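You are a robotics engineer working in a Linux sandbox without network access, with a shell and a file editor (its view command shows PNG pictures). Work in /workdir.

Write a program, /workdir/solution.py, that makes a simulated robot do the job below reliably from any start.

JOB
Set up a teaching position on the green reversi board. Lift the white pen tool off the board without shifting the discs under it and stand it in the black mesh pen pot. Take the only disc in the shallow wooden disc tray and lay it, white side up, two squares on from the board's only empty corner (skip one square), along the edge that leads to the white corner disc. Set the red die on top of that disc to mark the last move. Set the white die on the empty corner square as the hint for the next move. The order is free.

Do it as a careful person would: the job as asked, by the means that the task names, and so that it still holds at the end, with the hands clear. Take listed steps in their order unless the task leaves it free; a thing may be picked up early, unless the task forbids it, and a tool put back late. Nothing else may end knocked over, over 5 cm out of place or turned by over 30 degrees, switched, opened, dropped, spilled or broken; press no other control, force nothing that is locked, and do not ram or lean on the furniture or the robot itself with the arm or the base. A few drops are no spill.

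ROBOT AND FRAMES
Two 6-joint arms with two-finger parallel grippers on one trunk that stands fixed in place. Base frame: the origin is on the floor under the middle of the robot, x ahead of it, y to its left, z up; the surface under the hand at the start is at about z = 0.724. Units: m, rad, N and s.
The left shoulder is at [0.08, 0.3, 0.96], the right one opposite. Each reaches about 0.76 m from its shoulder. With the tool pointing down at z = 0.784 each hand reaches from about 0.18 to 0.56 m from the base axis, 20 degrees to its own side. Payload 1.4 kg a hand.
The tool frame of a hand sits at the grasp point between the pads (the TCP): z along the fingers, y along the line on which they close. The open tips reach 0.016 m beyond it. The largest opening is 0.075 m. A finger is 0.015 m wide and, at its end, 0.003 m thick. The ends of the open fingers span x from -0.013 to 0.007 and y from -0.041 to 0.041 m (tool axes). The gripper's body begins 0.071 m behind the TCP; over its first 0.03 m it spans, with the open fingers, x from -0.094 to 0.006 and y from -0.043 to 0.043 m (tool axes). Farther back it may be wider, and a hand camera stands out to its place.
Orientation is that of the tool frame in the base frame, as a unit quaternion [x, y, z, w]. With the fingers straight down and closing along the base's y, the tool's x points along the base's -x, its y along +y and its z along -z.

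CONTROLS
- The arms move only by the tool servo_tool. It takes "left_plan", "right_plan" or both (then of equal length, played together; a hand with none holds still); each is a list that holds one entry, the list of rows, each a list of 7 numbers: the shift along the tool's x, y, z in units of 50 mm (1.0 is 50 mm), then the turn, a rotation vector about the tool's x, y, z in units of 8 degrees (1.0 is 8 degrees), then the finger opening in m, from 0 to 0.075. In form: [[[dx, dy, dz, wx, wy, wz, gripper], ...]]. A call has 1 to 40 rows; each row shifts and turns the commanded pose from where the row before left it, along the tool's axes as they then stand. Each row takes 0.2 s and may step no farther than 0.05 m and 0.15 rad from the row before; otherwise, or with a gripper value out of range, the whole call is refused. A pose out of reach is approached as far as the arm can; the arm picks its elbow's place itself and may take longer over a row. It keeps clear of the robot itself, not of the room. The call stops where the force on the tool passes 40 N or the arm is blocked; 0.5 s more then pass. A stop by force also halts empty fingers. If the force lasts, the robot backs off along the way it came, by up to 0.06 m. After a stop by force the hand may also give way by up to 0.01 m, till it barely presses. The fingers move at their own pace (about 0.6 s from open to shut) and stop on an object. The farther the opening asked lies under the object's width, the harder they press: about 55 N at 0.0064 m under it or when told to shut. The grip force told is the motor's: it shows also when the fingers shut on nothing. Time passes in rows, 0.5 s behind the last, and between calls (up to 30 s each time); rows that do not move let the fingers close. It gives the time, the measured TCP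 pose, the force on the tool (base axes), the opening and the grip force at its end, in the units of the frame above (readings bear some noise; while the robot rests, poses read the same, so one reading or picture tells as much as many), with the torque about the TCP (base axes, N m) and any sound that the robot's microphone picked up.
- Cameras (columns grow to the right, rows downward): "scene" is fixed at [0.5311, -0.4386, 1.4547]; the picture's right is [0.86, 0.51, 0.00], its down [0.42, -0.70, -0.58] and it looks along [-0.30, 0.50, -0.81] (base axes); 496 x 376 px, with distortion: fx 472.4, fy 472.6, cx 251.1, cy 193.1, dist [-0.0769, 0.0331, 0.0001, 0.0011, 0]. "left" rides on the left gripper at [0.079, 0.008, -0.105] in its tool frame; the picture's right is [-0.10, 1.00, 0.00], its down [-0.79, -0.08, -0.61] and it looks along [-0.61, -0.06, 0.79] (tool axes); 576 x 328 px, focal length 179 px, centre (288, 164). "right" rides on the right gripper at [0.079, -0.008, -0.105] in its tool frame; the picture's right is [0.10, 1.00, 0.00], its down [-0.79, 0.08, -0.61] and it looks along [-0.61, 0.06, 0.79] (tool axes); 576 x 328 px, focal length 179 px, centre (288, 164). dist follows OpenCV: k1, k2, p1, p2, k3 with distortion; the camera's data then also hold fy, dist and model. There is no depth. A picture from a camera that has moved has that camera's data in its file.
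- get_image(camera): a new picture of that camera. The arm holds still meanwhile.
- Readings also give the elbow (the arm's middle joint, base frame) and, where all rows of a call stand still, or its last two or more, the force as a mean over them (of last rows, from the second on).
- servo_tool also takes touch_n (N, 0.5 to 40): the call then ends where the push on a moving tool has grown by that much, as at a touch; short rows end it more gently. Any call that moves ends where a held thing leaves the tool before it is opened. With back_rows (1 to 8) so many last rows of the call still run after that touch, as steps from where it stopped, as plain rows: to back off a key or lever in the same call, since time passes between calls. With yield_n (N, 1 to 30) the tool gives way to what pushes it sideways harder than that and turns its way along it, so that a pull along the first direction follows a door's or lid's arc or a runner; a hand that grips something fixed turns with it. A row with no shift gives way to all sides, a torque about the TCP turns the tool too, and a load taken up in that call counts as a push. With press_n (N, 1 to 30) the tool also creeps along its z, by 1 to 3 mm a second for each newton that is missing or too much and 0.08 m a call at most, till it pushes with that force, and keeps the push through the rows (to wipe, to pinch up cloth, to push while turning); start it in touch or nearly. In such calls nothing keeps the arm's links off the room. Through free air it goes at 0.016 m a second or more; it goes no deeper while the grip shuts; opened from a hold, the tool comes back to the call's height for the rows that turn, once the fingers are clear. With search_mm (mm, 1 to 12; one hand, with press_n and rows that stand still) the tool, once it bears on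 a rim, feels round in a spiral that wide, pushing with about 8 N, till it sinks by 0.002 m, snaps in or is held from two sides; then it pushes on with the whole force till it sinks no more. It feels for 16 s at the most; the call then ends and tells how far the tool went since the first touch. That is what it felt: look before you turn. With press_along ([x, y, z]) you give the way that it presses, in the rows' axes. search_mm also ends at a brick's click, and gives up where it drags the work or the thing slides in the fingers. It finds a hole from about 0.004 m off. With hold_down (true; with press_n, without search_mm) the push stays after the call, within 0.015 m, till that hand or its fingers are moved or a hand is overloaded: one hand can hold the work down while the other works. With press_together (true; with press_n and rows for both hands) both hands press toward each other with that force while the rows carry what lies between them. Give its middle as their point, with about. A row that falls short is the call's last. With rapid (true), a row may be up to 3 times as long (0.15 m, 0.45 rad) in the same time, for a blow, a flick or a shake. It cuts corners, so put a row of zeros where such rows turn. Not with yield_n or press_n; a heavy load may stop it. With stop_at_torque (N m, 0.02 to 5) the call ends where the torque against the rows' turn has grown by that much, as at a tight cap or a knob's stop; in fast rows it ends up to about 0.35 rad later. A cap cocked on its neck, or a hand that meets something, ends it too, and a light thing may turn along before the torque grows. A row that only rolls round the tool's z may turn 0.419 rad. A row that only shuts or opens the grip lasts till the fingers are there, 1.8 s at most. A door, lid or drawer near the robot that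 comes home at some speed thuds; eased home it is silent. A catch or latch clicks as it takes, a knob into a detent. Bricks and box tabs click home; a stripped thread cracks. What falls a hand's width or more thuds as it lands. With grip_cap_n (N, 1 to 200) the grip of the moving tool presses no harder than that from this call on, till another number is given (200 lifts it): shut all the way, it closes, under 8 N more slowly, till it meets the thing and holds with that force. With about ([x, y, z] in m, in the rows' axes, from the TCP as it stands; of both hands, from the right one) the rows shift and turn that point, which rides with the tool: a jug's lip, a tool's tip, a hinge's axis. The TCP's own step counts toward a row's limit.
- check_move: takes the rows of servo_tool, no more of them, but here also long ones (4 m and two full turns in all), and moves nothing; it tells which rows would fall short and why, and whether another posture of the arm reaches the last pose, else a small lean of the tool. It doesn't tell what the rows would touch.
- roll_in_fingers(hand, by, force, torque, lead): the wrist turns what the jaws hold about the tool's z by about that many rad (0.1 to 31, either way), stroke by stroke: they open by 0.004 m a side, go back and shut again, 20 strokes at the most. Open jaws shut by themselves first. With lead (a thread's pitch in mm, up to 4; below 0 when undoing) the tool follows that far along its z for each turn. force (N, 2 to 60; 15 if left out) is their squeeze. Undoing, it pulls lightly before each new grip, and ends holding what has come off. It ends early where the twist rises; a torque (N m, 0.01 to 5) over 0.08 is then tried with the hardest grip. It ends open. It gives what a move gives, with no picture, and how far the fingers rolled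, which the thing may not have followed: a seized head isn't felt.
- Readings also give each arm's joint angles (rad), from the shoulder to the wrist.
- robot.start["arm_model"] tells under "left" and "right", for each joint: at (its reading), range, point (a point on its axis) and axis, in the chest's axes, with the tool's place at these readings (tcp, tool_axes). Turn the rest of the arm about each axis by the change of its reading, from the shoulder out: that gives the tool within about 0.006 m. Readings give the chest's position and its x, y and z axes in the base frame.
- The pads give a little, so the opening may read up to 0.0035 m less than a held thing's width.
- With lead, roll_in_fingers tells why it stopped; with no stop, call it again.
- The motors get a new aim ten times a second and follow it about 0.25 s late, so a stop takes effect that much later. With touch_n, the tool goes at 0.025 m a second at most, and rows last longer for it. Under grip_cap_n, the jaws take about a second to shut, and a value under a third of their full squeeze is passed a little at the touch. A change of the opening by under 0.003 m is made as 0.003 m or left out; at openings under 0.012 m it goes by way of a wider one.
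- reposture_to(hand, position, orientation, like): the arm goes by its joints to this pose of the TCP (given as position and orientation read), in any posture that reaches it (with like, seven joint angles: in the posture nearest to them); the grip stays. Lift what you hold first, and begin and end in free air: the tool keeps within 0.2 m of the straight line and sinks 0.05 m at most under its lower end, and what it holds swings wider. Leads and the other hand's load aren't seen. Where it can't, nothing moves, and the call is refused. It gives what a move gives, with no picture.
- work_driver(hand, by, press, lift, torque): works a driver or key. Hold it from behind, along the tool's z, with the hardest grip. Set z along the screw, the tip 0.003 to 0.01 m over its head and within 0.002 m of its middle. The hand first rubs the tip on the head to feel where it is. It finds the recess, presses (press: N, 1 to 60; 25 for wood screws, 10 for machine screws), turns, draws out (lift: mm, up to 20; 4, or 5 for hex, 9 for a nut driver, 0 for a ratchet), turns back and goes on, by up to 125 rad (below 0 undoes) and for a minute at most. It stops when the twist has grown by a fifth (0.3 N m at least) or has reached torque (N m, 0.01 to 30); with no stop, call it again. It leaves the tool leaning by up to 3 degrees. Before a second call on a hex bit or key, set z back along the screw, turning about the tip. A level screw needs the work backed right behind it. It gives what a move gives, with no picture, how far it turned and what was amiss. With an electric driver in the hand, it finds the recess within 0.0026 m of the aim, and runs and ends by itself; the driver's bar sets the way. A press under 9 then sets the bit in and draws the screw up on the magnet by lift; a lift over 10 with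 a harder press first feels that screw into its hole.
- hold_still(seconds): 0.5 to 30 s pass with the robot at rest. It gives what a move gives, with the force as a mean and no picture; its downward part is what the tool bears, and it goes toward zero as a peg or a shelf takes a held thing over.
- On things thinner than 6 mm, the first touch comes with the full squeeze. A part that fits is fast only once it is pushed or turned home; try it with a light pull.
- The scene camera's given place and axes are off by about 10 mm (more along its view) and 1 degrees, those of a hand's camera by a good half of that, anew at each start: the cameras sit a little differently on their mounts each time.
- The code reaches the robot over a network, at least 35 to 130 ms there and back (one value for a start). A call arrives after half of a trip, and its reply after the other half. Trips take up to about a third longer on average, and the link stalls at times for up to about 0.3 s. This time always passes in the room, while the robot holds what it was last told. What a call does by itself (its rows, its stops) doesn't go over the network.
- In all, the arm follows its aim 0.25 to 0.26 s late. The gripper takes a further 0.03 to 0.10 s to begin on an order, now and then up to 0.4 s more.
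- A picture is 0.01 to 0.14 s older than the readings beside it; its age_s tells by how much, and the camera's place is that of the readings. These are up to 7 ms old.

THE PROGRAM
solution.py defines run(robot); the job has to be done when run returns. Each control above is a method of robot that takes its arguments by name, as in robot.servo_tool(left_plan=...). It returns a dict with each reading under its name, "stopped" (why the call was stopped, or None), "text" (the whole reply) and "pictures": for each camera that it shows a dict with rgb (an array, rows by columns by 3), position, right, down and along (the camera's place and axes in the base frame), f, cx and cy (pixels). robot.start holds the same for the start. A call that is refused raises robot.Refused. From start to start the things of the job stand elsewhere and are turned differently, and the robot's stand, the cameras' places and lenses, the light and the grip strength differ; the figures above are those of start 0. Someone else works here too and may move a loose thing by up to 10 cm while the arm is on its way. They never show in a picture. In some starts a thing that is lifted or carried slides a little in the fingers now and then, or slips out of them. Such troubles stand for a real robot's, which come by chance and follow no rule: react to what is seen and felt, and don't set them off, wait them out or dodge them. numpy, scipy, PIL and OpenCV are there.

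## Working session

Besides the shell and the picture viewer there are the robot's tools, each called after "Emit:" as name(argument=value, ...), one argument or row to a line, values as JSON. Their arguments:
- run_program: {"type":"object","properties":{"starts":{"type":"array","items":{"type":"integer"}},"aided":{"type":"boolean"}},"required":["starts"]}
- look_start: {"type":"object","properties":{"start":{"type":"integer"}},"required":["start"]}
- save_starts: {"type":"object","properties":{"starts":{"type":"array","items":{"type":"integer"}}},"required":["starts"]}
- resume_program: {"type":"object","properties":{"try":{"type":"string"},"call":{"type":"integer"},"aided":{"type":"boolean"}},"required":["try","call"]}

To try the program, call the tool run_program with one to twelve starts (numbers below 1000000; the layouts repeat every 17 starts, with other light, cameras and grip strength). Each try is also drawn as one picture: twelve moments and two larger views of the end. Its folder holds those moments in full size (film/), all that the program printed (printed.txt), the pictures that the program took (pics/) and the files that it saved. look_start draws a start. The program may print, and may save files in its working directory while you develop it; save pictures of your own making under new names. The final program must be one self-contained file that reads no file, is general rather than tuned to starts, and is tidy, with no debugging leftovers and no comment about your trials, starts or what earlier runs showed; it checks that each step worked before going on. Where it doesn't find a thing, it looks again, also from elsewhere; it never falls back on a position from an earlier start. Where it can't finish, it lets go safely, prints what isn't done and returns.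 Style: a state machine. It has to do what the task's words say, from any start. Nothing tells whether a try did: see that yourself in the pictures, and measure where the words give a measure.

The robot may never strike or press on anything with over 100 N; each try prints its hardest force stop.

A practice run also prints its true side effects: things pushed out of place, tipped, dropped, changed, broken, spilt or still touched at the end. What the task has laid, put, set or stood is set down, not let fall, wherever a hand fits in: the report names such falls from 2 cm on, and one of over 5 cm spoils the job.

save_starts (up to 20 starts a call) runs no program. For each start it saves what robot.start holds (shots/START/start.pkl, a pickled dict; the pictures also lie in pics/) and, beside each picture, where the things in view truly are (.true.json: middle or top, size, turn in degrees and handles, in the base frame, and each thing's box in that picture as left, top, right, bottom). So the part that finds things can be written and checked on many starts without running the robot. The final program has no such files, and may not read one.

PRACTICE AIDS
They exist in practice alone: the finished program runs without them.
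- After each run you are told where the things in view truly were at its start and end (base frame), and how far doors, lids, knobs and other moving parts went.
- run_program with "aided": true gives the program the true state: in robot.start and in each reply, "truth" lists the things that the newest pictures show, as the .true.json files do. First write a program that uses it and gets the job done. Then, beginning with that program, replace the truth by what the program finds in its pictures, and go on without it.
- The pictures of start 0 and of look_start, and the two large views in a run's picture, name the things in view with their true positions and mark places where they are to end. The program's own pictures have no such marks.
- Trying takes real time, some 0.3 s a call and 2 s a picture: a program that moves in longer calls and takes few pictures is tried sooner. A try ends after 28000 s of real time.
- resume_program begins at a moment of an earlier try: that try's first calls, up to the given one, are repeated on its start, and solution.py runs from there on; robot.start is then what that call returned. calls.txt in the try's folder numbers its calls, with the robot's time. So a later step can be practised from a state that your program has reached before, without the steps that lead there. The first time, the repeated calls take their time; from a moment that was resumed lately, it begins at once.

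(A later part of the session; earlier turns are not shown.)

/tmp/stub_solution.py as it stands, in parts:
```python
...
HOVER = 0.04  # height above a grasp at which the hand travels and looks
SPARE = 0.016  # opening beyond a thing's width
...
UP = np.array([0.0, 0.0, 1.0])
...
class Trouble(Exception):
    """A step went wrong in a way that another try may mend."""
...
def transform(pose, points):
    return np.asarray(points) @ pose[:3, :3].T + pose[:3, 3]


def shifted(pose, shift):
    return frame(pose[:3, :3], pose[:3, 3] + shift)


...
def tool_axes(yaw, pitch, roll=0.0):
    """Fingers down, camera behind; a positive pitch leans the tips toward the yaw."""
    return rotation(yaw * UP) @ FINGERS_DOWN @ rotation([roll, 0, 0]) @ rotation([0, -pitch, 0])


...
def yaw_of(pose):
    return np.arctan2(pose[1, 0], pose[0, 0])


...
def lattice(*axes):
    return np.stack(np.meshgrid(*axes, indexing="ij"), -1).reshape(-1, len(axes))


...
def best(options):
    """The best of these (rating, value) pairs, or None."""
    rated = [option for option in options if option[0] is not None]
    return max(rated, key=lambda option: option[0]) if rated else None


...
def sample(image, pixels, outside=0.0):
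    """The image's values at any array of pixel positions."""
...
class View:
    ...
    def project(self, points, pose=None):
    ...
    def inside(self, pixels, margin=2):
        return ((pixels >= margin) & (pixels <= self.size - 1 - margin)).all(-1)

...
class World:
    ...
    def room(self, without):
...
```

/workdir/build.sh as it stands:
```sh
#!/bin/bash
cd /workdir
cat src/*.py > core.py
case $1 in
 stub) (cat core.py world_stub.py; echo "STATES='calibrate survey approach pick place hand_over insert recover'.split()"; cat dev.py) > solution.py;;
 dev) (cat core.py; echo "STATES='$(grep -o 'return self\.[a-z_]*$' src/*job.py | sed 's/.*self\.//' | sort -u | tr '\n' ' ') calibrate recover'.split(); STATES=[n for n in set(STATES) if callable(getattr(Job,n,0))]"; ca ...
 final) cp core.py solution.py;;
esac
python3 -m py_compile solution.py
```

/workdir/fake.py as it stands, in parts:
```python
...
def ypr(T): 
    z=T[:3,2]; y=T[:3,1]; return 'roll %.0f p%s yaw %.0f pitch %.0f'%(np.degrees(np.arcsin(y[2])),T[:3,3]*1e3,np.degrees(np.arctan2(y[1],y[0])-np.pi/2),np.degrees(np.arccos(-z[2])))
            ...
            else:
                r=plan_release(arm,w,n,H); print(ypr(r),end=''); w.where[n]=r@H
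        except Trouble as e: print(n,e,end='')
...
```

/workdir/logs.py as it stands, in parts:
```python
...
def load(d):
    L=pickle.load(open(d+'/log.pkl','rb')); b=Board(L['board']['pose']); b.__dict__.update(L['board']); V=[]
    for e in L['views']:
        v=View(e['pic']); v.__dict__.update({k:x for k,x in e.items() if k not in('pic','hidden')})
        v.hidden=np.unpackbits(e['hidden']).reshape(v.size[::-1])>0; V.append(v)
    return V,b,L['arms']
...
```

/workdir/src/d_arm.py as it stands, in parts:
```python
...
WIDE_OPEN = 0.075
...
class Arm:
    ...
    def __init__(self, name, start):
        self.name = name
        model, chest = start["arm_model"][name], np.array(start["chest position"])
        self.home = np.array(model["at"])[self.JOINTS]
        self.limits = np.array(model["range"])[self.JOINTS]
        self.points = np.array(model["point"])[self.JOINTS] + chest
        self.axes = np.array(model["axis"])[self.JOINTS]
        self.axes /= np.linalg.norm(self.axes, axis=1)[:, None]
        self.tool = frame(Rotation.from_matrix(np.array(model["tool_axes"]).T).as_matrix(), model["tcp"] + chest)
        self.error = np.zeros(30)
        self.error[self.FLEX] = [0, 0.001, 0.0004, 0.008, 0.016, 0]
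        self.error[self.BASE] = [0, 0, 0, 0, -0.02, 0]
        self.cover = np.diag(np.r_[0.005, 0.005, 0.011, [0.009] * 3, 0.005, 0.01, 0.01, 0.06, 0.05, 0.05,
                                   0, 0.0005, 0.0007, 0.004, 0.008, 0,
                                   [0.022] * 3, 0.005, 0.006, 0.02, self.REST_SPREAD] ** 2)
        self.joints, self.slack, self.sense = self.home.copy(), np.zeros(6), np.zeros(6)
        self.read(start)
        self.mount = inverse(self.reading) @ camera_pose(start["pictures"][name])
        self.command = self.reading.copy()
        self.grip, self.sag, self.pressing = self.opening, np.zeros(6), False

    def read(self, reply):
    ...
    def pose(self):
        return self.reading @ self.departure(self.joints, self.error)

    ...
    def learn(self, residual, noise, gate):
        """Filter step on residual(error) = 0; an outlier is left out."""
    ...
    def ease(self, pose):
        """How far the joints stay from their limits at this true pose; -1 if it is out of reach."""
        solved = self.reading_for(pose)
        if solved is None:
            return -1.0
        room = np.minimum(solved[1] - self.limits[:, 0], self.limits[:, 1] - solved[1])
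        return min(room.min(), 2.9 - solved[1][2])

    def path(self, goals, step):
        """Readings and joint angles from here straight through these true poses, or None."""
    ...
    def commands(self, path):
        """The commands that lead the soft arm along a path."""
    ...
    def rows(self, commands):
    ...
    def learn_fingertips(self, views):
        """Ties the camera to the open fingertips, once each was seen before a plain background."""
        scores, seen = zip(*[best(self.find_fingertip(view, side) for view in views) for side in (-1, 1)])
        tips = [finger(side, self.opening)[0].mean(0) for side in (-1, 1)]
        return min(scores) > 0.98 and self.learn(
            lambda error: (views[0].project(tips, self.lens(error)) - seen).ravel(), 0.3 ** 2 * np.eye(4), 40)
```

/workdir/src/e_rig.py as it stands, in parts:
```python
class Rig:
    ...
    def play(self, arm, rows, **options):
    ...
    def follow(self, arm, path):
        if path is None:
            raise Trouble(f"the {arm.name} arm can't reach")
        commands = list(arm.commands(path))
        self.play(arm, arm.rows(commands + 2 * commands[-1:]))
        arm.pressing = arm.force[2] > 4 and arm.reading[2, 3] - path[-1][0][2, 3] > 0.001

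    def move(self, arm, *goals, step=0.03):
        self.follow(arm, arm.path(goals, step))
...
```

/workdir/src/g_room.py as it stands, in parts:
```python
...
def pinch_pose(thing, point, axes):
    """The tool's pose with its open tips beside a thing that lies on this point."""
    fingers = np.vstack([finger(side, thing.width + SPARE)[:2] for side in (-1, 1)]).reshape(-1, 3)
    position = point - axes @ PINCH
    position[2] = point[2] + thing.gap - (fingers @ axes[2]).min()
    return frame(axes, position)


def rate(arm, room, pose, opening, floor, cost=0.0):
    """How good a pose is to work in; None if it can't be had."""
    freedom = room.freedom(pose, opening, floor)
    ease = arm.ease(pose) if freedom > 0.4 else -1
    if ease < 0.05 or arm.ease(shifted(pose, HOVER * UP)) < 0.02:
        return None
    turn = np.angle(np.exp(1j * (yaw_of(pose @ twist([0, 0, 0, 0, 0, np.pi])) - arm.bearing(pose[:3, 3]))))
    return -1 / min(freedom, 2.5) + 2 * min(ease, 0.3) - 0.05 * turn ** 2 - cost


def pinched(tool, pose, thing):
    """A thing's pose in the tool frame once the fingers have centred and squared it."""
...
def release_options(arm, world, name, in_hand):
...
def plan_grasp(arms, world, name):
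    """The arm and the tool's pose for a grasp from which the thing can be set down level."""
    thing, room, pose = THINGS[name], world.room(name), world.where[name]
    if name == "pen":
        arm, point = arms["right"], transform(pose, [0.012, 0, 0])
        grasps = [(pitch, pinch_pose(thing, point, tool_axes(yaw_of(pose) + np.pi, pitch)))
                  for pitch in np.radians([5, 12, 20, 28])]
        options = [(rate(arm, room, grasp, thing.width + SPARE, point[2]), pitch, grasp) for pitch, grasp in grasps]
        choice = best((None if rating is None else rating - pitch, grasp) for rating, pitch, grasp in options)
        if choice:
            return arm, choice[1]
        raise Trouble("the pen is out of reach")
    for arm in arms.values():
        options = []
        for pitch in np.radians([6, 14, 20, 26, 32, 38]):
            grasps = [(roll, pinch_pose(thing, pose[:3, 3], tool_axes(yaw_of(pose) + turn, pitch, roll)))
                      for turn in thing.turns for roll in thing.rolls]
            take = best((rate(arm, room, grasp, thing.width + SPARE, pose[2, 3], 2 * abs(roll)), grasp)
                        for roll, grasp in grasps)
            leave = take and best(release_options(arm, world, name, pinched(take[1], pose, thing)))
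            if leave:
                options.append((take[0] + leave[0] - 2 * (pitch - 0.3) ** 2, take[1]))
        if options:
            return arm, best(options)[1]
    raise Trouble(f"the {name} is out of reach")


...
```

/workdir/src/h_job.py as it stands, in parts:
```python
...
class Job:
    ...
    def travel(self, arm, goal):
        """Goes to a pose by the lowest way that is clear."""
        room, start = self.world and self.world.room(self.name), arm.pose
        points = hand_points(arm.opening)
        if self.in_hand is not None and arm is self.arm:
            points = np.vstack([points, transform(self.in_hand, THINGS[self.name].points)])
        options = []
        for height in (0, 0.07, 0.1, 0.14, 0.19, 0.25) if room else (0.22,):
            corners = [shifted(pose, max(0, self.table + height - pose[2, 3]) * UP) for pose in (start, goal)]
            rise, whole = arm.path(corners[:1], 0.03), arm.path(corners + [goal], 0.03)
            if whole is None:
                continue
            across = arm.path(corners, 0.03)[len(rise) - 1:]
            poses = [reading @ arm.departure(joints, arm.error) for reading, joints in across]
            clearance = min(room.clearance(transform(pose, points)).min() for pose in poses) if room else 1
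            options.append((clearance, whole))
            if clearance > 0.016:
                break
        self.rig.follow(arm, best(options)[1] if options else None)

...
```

View /workdir/v/m.png

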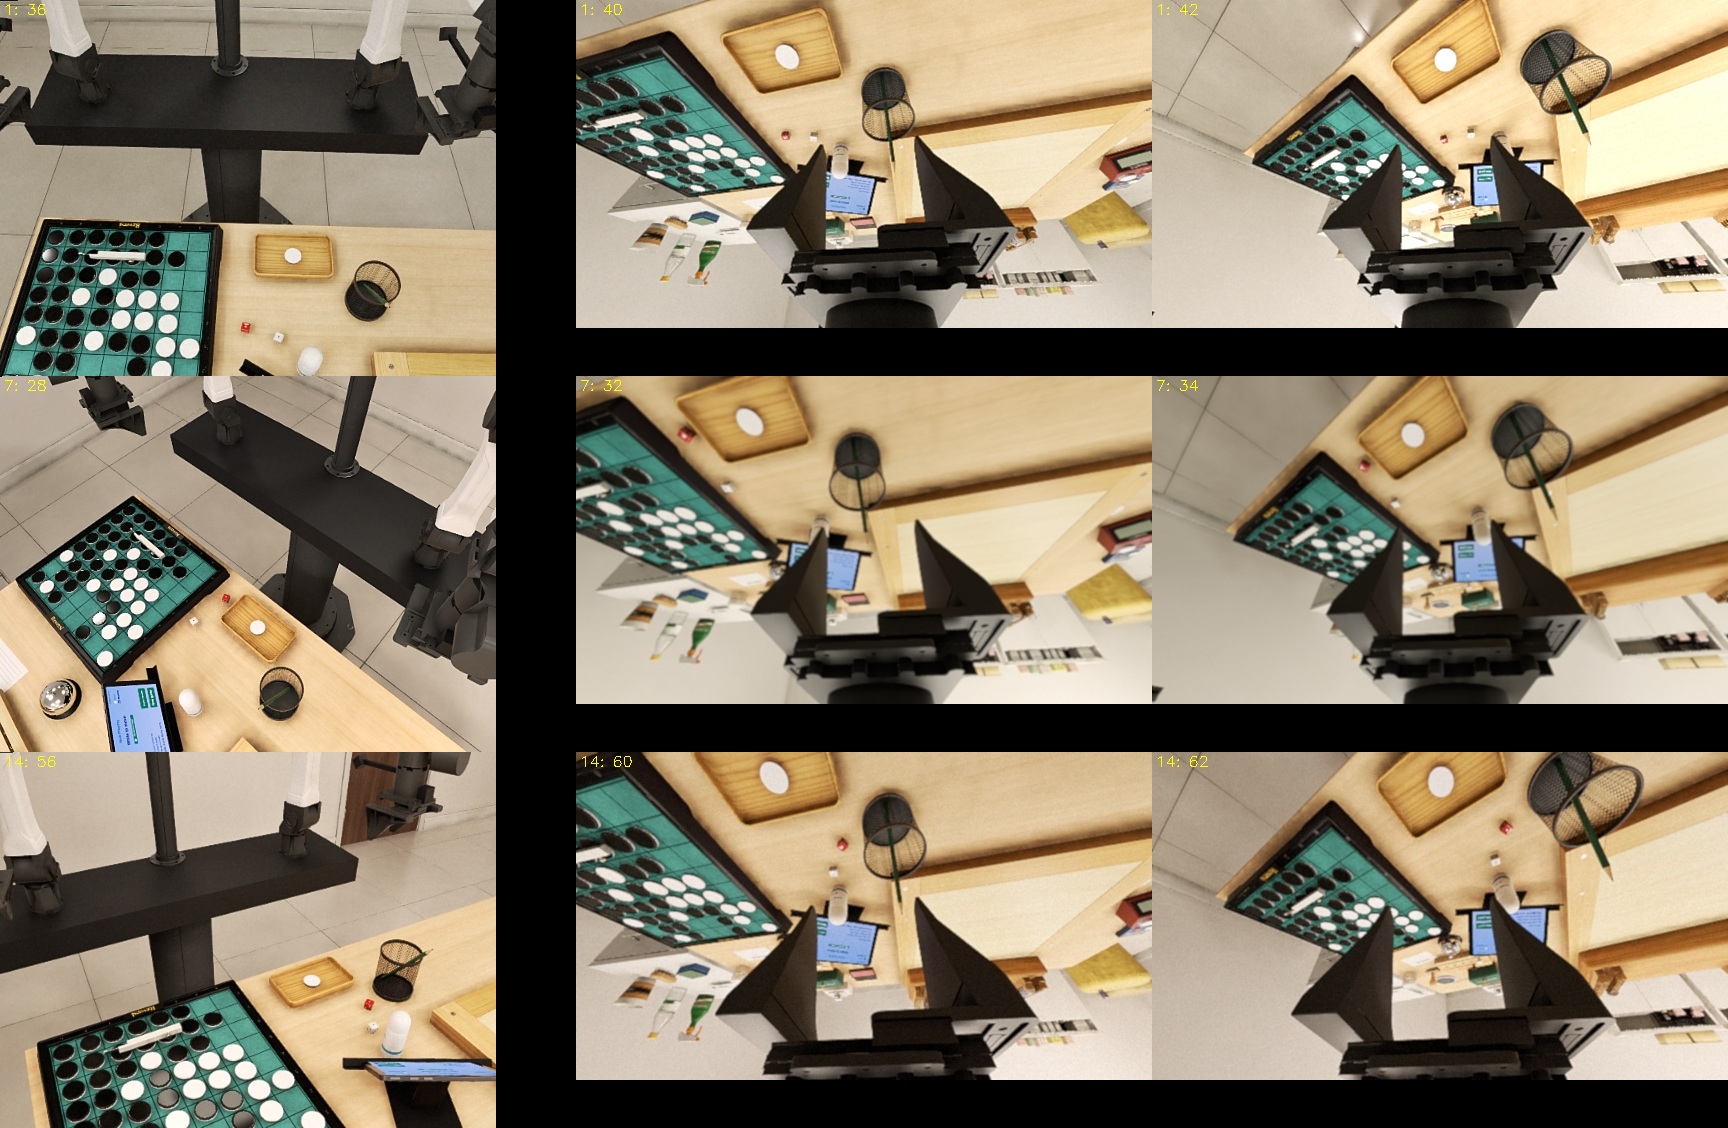

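```bash
cd /workdir && cat > an24.py <<'E'
from logs import *
np.set_printoptions(precision=2)
def col(v,P):
    p=v.project(P); ok=v.inside(p)&(sample(v.hidden.astype(np.float32),p)<0.1)
    if ok.mean()<0.6: return None
    return np.median(sample(v.rgb,p[ok]),0)
def f(c): return '      --       ' if c is None else '%3.0f %.2f %.2f |'%(c[0],c[1]/c[0],c[2]/c[0])
print(' '*14,'table           tray            disc            whitedie top    red top         pen')
for d in ['runs/008_start0']+[f'runs/009_start{s}' for s in (1,3,7,10,14)]:
    V,b,A=load(d); print(d)
    S=[v for v in V if v.state=='survey'][:4]+[v for v in V if v.state in('approach',)]
    for v in S:
        T=v.truth
        if not all(k in T for k in('tray','disc','red die','white die','pen')): continue
        g=lattice([-.005,0,.005],[-.005,0,.005],[0])
        tab=np.vstack([T['tray'][:3,3]+[x,y,0]+g for x,y in((0.07,0),(0.07,-0.05),(0.07,0.05),(0,-0.11),(0,0.1))])
        print('%3d %-5s %-4s'%(v.call,v.camera,(v.name or '')[:4]),f(col(v,tab)),f(col(v,T['tray'][:3,3]+np.r_[g+[0,.05,.005],g+[0,-.05,.005]])),f(col(v,T['disc'][:3,3]+g+[0,0,.006])),
          f(col(v,T['white die'][:3,3]+g+[0,0,.016])),f(col(v,T['red die'][:3,3]+g+[0,0,.016])),f(col(v,transform(T['pen'],lattice(np.linspace(-.06,0,9),[-0.004],[.011])))))
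E
python3 an24.py
```

```text
               table           tray            disc            whitedie top    red top         pen
runs/008_start0
 22 scene      197 0.93 0.75 | 195 0.85 0.50 | 219 1.05 1.09 | 210 1.03 1.01 | 168 0.38 0.32 | 214 1.05 1.07 |
 24 left       200 1.00 0.87 |       --              --        213 1.10 1.15 | 189 0.84 0.79 | 222 1.12 1.15 |
 26 left       197 1.00 0.87 |       --              --              --        165 0.61 0.62 | 221 1.12 1.15 |
 71 scene      197 0.93 0.75 | 194 0.85 0.50 | 218 1.05 1.09 | 211 1.02 1.01 | 168 0.39 0.31 |  24 0.97 0.97 |
 30 right pen        --        108 0.68 0.39 |  21 0.85 0.86 |       --              --        225 0.97 0.94 |
 78 left  disc 181 0.97 0.82 | 185 0.92 0.61 | 208 1.12 1.21 |       --              --         29 1.30 1.36 |
107 left  red        --              --        203 1.12 1.20 |       --        144 0.63 0.62 |       --       
136 left  whit 174 0.97 0.79 |       --              --        205 1.11 1.17 |       --         44 0.98 1.04 |
runs/009_start1
 36 scene      217 0.88 0.69 | 213 0.83 0.48 | 236 0.99 0.96 | 228 0.97 0.92 | 189 0.36 0.25 | 230 0.98 0.93 |
 38 left       242 0.89 0.71 | 241 0.85 0.54 | 255 1.00 0.97 | 252 0.94 0.84 | 227 0.82 0.73 |       --       
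 40 left       226 0.88 0.69 | 226 0.83 0.50 | 244 0.97 0.94 | 242 0.95 0.88 | 205 0.70 0.58 | 241 0.97 0.93 |
 42 left       249 0.88 0.69 | 249 0.83 0.49 | 254 1.00 1.00 | 251 0.97 0.89 | 226 0.70 0.65 | 255 1.00 0.98 |
 47 left  disc 242 0.88 0.68 | 233 0.80 0.47 | 254 1.00 1.00 |       --        210 0.60 0.50 | 255 1.00 0.95 |
 76 left  red        --              --        255 1.00 0.99 | 255 0.99 0.94 | 211 0.39 0.33 |       --       
104 left  whit       --              --              --        253 0.95 0.90 |       --              --       
136 right pen        --              --              --              --              --        249 1.01 0.98 |
runs/009_start3
 28 scene      253 0.88 0.70 | 244 0.81 0.45 | 255 1.00 1.00 | 255 0.97 0.90 | 212 0.45 0.35 | 254 1.00 1.00 |
 30 left       247 0.87 0.68 | 247 0.83 0.53 | 255 1.00 1.00 | 250 0.88 0.73 | 228 0.81 0.71 |       --       
 32 left       246 0.87 0.69 | 246 0.83 0.51 | 255 1.00 0.99 | 255 0.97 0.90 | 224 0.64 0.54 | 255 1.00 0.96 |
 34 left       254 0.88 0.70 | 254 0.82 0.49 | 255 1.00 1.00 | 255 0.99 0.92 | 229 0.60 0.47 | 255 1.00 0.98 |
 39 left  disc 213 0.76 0.50 | 255 0.91 0.56 | 255 1.00 1.00 | 255 1.00 0.96 |       --        255 1.00 1.00 |
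 70 left  red        --              --              --        255 1.00 0.98 | 246 0.81 0.65 |       --       
100 left  whit 254 0.86 0.66 |       --              --        255 1.00 0.96 |       --              --       
132 right pen        --        126 0.75 0.43 |       --              --              --        249 1.01 1.01 |
runs/009_start7
 32 left       210 0.87 0.65 | 208 0.80 0.45 | 229 0.97 0.93 | 217 0.96 0.89 | 184 0.52 0.42 | 227 0.97 0.91 |
 34 left       205 0.87 0.63 | 203 0.80 0.43 | 225 0.97 0.93 | 218 0.96 0.89 | 184 0.66 0.48 | 226 0.97 0.91 |
 39 left  disc  80 0.56 0.19 | 197 0.81 0.47 | 215 0.97 0.92 | 200 0.96 0.88 | 173 0.47 0.42 | 223 0.97 0.91 |
 67 left  red        --              --              --        218 0.96 0.89 | 177 0.45 0.40 |       --       
 96 left  whit       --              --        134 0.80 0.72 | 213 0.96 0.90 | 185 0.47 0.41 | 229 0.97 0.91 |
127 right pen        --              --              --              --              --        213 1.00 0.98 |
runs/009_start10
 27 scene      213 0.91 0.76 | 208 0.84 0.49 | 227 1.01 1.01 | 224 0.99 0.96 | 171 0.41 0.35 | 222 1.01 0.99 |
 29 left       231 0.88 0.73 |       --              --        171 0.86 0.75 | 219 0.67 0.64 |       --       
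 31 left       225 0.88 0.72 | 224 0.83 0.51 | 243 0.97 0.95 | 234 0.96 0.92 | 195 0.71 0.59 | 240 0.97 0.94 |
 33 left       219 0.88 0.72 | 219 0.82 0.50 | 238 0.97 0.95 | 231 0.96 0.92 | 187 0.59 0.49 | 234 0.97 0.94 |
 38 left  disc 202 0.87 0.70 | 194 0.82 0.51 | 225 0.97 0.96 | 210 0.96 0.91 | 176 0.51 0.39 | 223 0.97 0.94 |
 66 left  red  205 0.87 0.70 |       --        227 0.97 0.95 | 197 0.94 0.89 | 173 0.40 0.36 |       --       
 94 left  whit 242 0.88 0.71 |       --              --        255 0.96 0.92 |       --              --       
123 right pen        --              --              --              --              --        254 0.99 0.95 |
runs/009_start14
 56 scene      233 0.86 0.64 | 228 0.79 0.41 | 251 0.96 0.92 | 247 0.94 0.86 | 202 0.39 0.25 | 247 0.96 0.90 |
 58 left       219 0.87 0.68 |       --              --        231 0.96 0.88 | 211 0.70 0.62 |       --       
 60 left       219 0.86 0.66 | 212 0.80 0.45 | 230 0.96 0.93 | 232 0.94 0.87 | 187 0.54 0.44 | 233 0.95 0.91 |
 62 left       218 0.87 0.66 | 211 0.80 0.44 | 230 0.96 0.93 | 230 0.94 0.87 | 195 0.59 0.55 | 236 0.96 0.91 |
 67 left  disc 220 0.85 0.63 | 211 0.79 0.45 | 246 0.97 0.94 |       --        202 0.59 0.46 | 242 0.97 0.92 |
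 98 left  red        --              --              --        250 0.94 0.89 | 228 0.62 0.55 |       --       
126 left  whit       --              --              --        231 0.95 0.88 |       --              --       
154 right pen        --              --              --              --              --        246 0.97 0.92 |
```

```bash
cd /workdir && python3 - <<'E'
def sub(p,a,b):
    s=open(p).read(); assert a in s,(p,a); open(p,'w').write(s.replace(a,b))
sub('src/d_arm.py','''        """How far the joints stay from their limits at this true pose; -1 if it is out of reach."""''','''        """How far the joints stay from their limits and the elbow from stretched; -1 if out of reach."""''')
sub('src/d_arm.py',"return min(room.min(), 2.9 - solved[1][2])","return min(room.min(), 2.9 - solved[1][2], 0.4 * (solved[1][2] - 0.5))")
sub('src/d_arm.py',"self.grip, self.sag, self.pressing = self.opening, np.zeros(6), False","self.grip, self.sag, self.pressing = min(self.opening, WIDE_OPEN), np.zeros(6), False")
sub('src/d_arm.py',"return min(scores) > 0.98 and self.learn(","return min(scores) > 1.02 - 0.009 * len(views) and self.learn(")
sub('src/g_room.py','''    for arm in arms.values():
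        options = []
        for pitch in np.radians([6, 14, 20, 26, 32, 38]):
            grasps = [(roll, pinch_pose(thing, pose[:3, 3], tool_axes(yaw_of(pose) + turn, pitch, roll)))
                      for turn in thing.turns for roll in thing.rolls]
            take = best((rate(arm, room, grasp, thing.width + SPARE, pose[2, 3], 2 * abs(roll)), grasp)
                        for roll, grasp in grasps)
            leave = take and best(release_options(arm, world, name, pinched(take[1], pose, thing)))
            if leave:
                options.append((take[0] + leave[0] - 2 * (pitch - 0.3) ** 2, take[1]))
        if options:
            return arm, best(options)[1]
    raise Trouble(f"the {name} is out of reach")
''','''    options = []
    for arm, pitch in itertools.product(arms.values(), np.radians([6, 14, 20, 26, 32, 38])):
        grasps = [(roll, pinch_pose(thing, pose[:3, 3], tool_axes(yaw_of(pose) + turn, pitch, roll)))
                  for turn in thing.turns for roll in thing.rolls]
        take = best((rate(arm, room, grasp, thing.width + SPARE, pose[2, 3], 2 * abs(roll)), grasp)
                    for roll, grasp in grasps)
        leave = take and best(release_options(arm, world, name, pinched(take[1], pose, thing)))
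        if leave:
            options.append((take[0] + leave[0] - 2 * (pitch - 0.3) ** 2, (arm, take[1])))
    if not options:
        raise Trouble(f"the {name} is out of reach")
    return best(options)[1]
''')
sub('src/h_job.py',"if room else (0.22,):","if room else (0.22, 0.18, 0):")
sub('src/e_rig.py','''        self.play(arm, arm.rows(commands + 2 * commands[-1:]))
''','''        self.play(arm, arm.rows(commands + 2 * commands[-1:]))
        if np.linalg.norm(arm.reading[:3, 3] - path[-1][0][:3, 3]) > 0.008:
            self.play(arm, arm.rows(3 * commands[-1:]))
''')
sub('fake.py',"print(ypr(r),end='')","print(ypr(r),'ease %.2f %.2f'%(arm.ease(g),arm.ease(r)),end='')")
E
./build.sh stub && python3 fake.py 0 1 3 4 7 13 16
```

```text
start 0
  disc left roll 0 p[337.1 200.5 746.4] yaw -10 pitch 14 free 3.90 -> roll 0 p[406.5   9.9 765.4] yaw -80 pitch 14 ease 0.58 0.38 1.6s
  red die left roll 0 p[485.7 121.6 743.6] yaw -64 pitch 14 free 2.87 -> roll 0 p[404.8   8.9 773.9] yaw -40 pitch 14 ease 0.36 0.39 2.1s
  white die left roll 0 p[422.3 241.9 743.5] yaw 54 pitch 32 free 1.47 -> roll 0 p[325.   13.  767.5] yaw -108 pitch 32 ease 0.63 0.59 1.4s
start 1
  disc left roll 0 p[384.8 150.9 746.5] yaw -10 pitch 26 free 3.03 -> roll 0 p[456.2 -37.8 765.5] yaw -81 pitch 26 ease 0.65 0.29 1.6s
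  red die left roll 0 p[535.8  59.9 743.7] yaw -10 pitch 26 free 2.55 -> roll 0 p[453.  -39.6 774. ] yaw -41 pitch 26 ease 0.30 0.34 2.1s
  white die left roll 8 p[551.6 121.2 745.9] yaw -23 pitch 33 free 1.76 -> roll 0 p[366.8 -44.4 769.9] yaw 12 pitch 32 ease 0.41 0.43 1.4s
start 3
  disc right roll 0 p[435.4 147.4 746.5] yaw 30 pitch 26 free 2.29 -> roll 0 p[505.2 -47.9 765.5] yaw 70 pitch 26 ease 0.07 0.32 1.6s
  red die left roll -8 p[592.9 188.9 745.9] yaw 64 pitch 33 free 1.24 -> roll -0 p[502.  -39.1 776.2] yaw -38 pitch 32 ease 0.22 0.31 0.9s
  white die left roll 0 p[533.2 143.8 743.7] yaw 25 pitch 26 free 2.53 -> roll 0 p[424.2 -37.9 767.7] yaw -103 pitch 26 ease 0.36 0.31 1.7s
start 4
  disc left roll 0 p[434.8 200.9 746.5] yaw -10 pitch 26 free 3.20 -> roll 0 p[507.3  12.3 765.5] yaw -93 pitch 26 ease 0.65 0.18 1.6s
  red die left roll 0 p[561.7  97.1 743.7] yaw -36 pitch 26 free 2.65 -> roll 0 p[502.6   9.9 774. ] yaw -33 pitch 26 ease 0.28 0.31 2.2s
  white die left roll 0 p[547.4 150.  743.8] yaw -29 pitch 20 free 3.80 -> roll 0 p[419.2   5.5 767.8] yaw 21 pitch 20 ease 0.30 0.37 2.0s
start 7
  disc right roll 0 p[386.4  97.9 746.6] yaw 30 pitch 20 free 2.40 -> roll 0 p[456.8 -97.1 765.6] yaw 88 pitch 20 ease 0.28 0.42 1.4s
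  red die right roll 0 p[385.6  -9.8 743.8] yaw -247 pitch 20 free 2.04 -> roll 0 p[453.4 -94.9 774.1] yaw 28 pitch 20 ease 0.43 0.47 2.1s
  white die right roll 0 p[476.4 -20.8 743.6] yaw 78 pitch 14 free 2.05 -> roll 0 p[375.  -95.1 767.6] yaw -227 pitch 14 ease 0.23 0.31 2.2s
start 13
  disc right roll 0 p[435.4  97.4 746.5] yaw 30 pitch 26 free 2.29 -> roll 0 p[506.5 -98.2 765.5] yaw 85 pitch 26 ease 0.26 0.33 1.5s
  red die left roll 0 p[567.1  91.1 743.5] yaw -40 pitch 32 free 1.48 -> roll 0 p[502.2 -88.8 773.8] yaw -41 pitch 32 ease 0.32 0.19 1.9s
  white die left roll 0 p[519.8 150.  743.5] yaw 70 pitch 32 free 1.39 -> roll 0 p[422.7 -86.6 767.5] yaw -87 pitch 32 ease 0.24 0.32 1.3s
start 16
  disc right roll 0 p[386.4  97.9 746.6] yaw 30 pitch 20 free 2.40 -> roll 0 p[456.8 -97.1 765.6] yaw 88 pitch 20 ease 0.28 0.42 1.6s
  red die left roll 0 p[547.6  83.1 743.5] yaw -1 pitch 32 free 1.70 -> roll 0 p[452.5 -88.5 773.8] yaw -45 pitch 32 ease 0.36 0.32 1.6s
  white die right roll -8 p[510.1 -17.3 746.1] yaw 70 pitch 21 free 2.22 -> roll -0 p[369.6 -95.3 770.2] yaw 33 pitch 20 ease 0.27 0.63 2.4s
```

```bash
cd /workdir && python3 - <<'E'
def sub(p,a,b):
    s=open(p).read(); assert a in s,(p,a); open(p,'w').write(s.replace(a,b))
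sub('src/g_room.py','''    ease = arm.ease(pose) if freedom > 0.4 else -1
    if ease < 0.05 or arm.ease(shifted(pose, HOVER * UP)) < 0.02:
        return None
''','''    ease = arm.ease(pose) if freedom > 0.4 else -1
    if ease > 0.02:
        ease = min(ease, arm.ease(shifted(pose, HOVER * UP)))
    if ease < 0.02:
        return None
''')
sub('src/g_room.py',"+ 2 * min(ease, 0.3) - 0.05 * turn ** 2 - cost","- 0.08 / min(ease, 0.4) - 0.05 * turn ** 2 - cost")
E
./build.sh stub && python3 fake.py 3 4 5 12 13 | cut -c1-150
```

```text
start 3
  disc right roll 0 p[434.5 146.8 746.3] yaw 30 pitch 32 free 1.97 -> roll 0 p[504.8 -49.  765.3] yaw 70 pitch 32 ease 0.20 0.38 1.6s
  red die left roll -8 p[592.9 188.9 745.9] yaw 64 pitch 33 free 1.24 -> roll -0 p[502.  -39.1 776.2] yaw -38 pitch 32 ease 0.22 0.31 0.9s
  white die left roll 0 p[533.2 143.8 743.7] yaw 25 pitch 26 free 2.53 -> roll 0 p[424.2 -37.9 767.7] yaw -103 pitch 26 ease 0.36 0.31 1.7s
start 4
  disc left roll 0 p[433.7 201.1 746.3] yaw -10 pitch 32 free 2.78 -> roll 0 p[507.4  13.3 765.3] yaw -93 pitch 32 ease 0.66 0.23 1.5s
  red die left roll 0 p[561.7  97.1 743.7] yaw -36 pitch 26 free 2.65 -> roll 0 p[502.6   9.9 774. ] yaw -33 pitch 26 ease 0.28 0.31 2.3s
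  white die left roll 0 p[546.4 150.6 743.7] yaw -29 pitch 26 free 3.01 -> roll -0 p[418.1   5.1 767.7] yaw 21 pitch 26 ease 0.38 0.40 2.1s
start 5
  disc right roll 0 p[434.5 146.8 746.3] yaw 30 pitch 32 free 1.97 -> roll 0 p[504.8 -49.  765.3] yaw 70 pitch 32 ease 0.20 0.38 1.6s
  red die left roll 0 p[419.5  36.  743.7] yaw -73 pitch 26 free 2.40 -> roll 0 p[502.8 -39.8 774. ] yaw -38 pitch 26 ease 0.50 0.21 2.2s
  white die left roll 0 p[517.1 153.6 743.8] yaw 20 pitch 20 free 2.14 -> roll 0 p[419.1 -44.2 767.8] yaw 17 pitch 20 ease 0.37 0.27 1.6s
start 12
  disc right roll 0 p[434.5 146.8 746.3] yaw 30 pitch 32 free 1.97 -> roll 0 p[504.8 -49.  765.3] yaw 70 pitch 32 ease 0.20 0.38 1.5s
  red die left roll 0 p[572.1 154.7 743.5] yaw 21 pitch 32 free 1.68 -> roll 0 p[502.  -39.1 773.8] yaw -38 pitch 32 ease 0.33 0.31 1.3s
  white die left roll 0 p[520.9  33.6 743.5] yaw -15 pitch 32 free 1.51 -> roll 0 p[416.9 -44.8 767.5] yaw 17 pitch 32 ease 0.37 0.34 2.2s
start 13
  disc right roll 0 p[435.4  97.4 746.5] yaw 30 pitch 26 free 2.29 -> roll 0 p[506.5 -98.2 765.5] yaw 85 pitch 26 ease 0.26 0.33 1.5s
  red die left roll 0 p[567.1  91.1 743.5] yaw -40 pitch 32 free 1.48 -> roll 0 p[502.2 -88.8 773.8] yaw -41 pitch 32 ease 0.32 0.19 1.9s
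  white die left roll 0 p[519.8 150.  743.5] yaw 70 pitch 32 free 1.39 -> roll 0 p[422.7 -86.6 767.5] yaw -87 pitch 32 ease 0.24 0.32 1.3s
```

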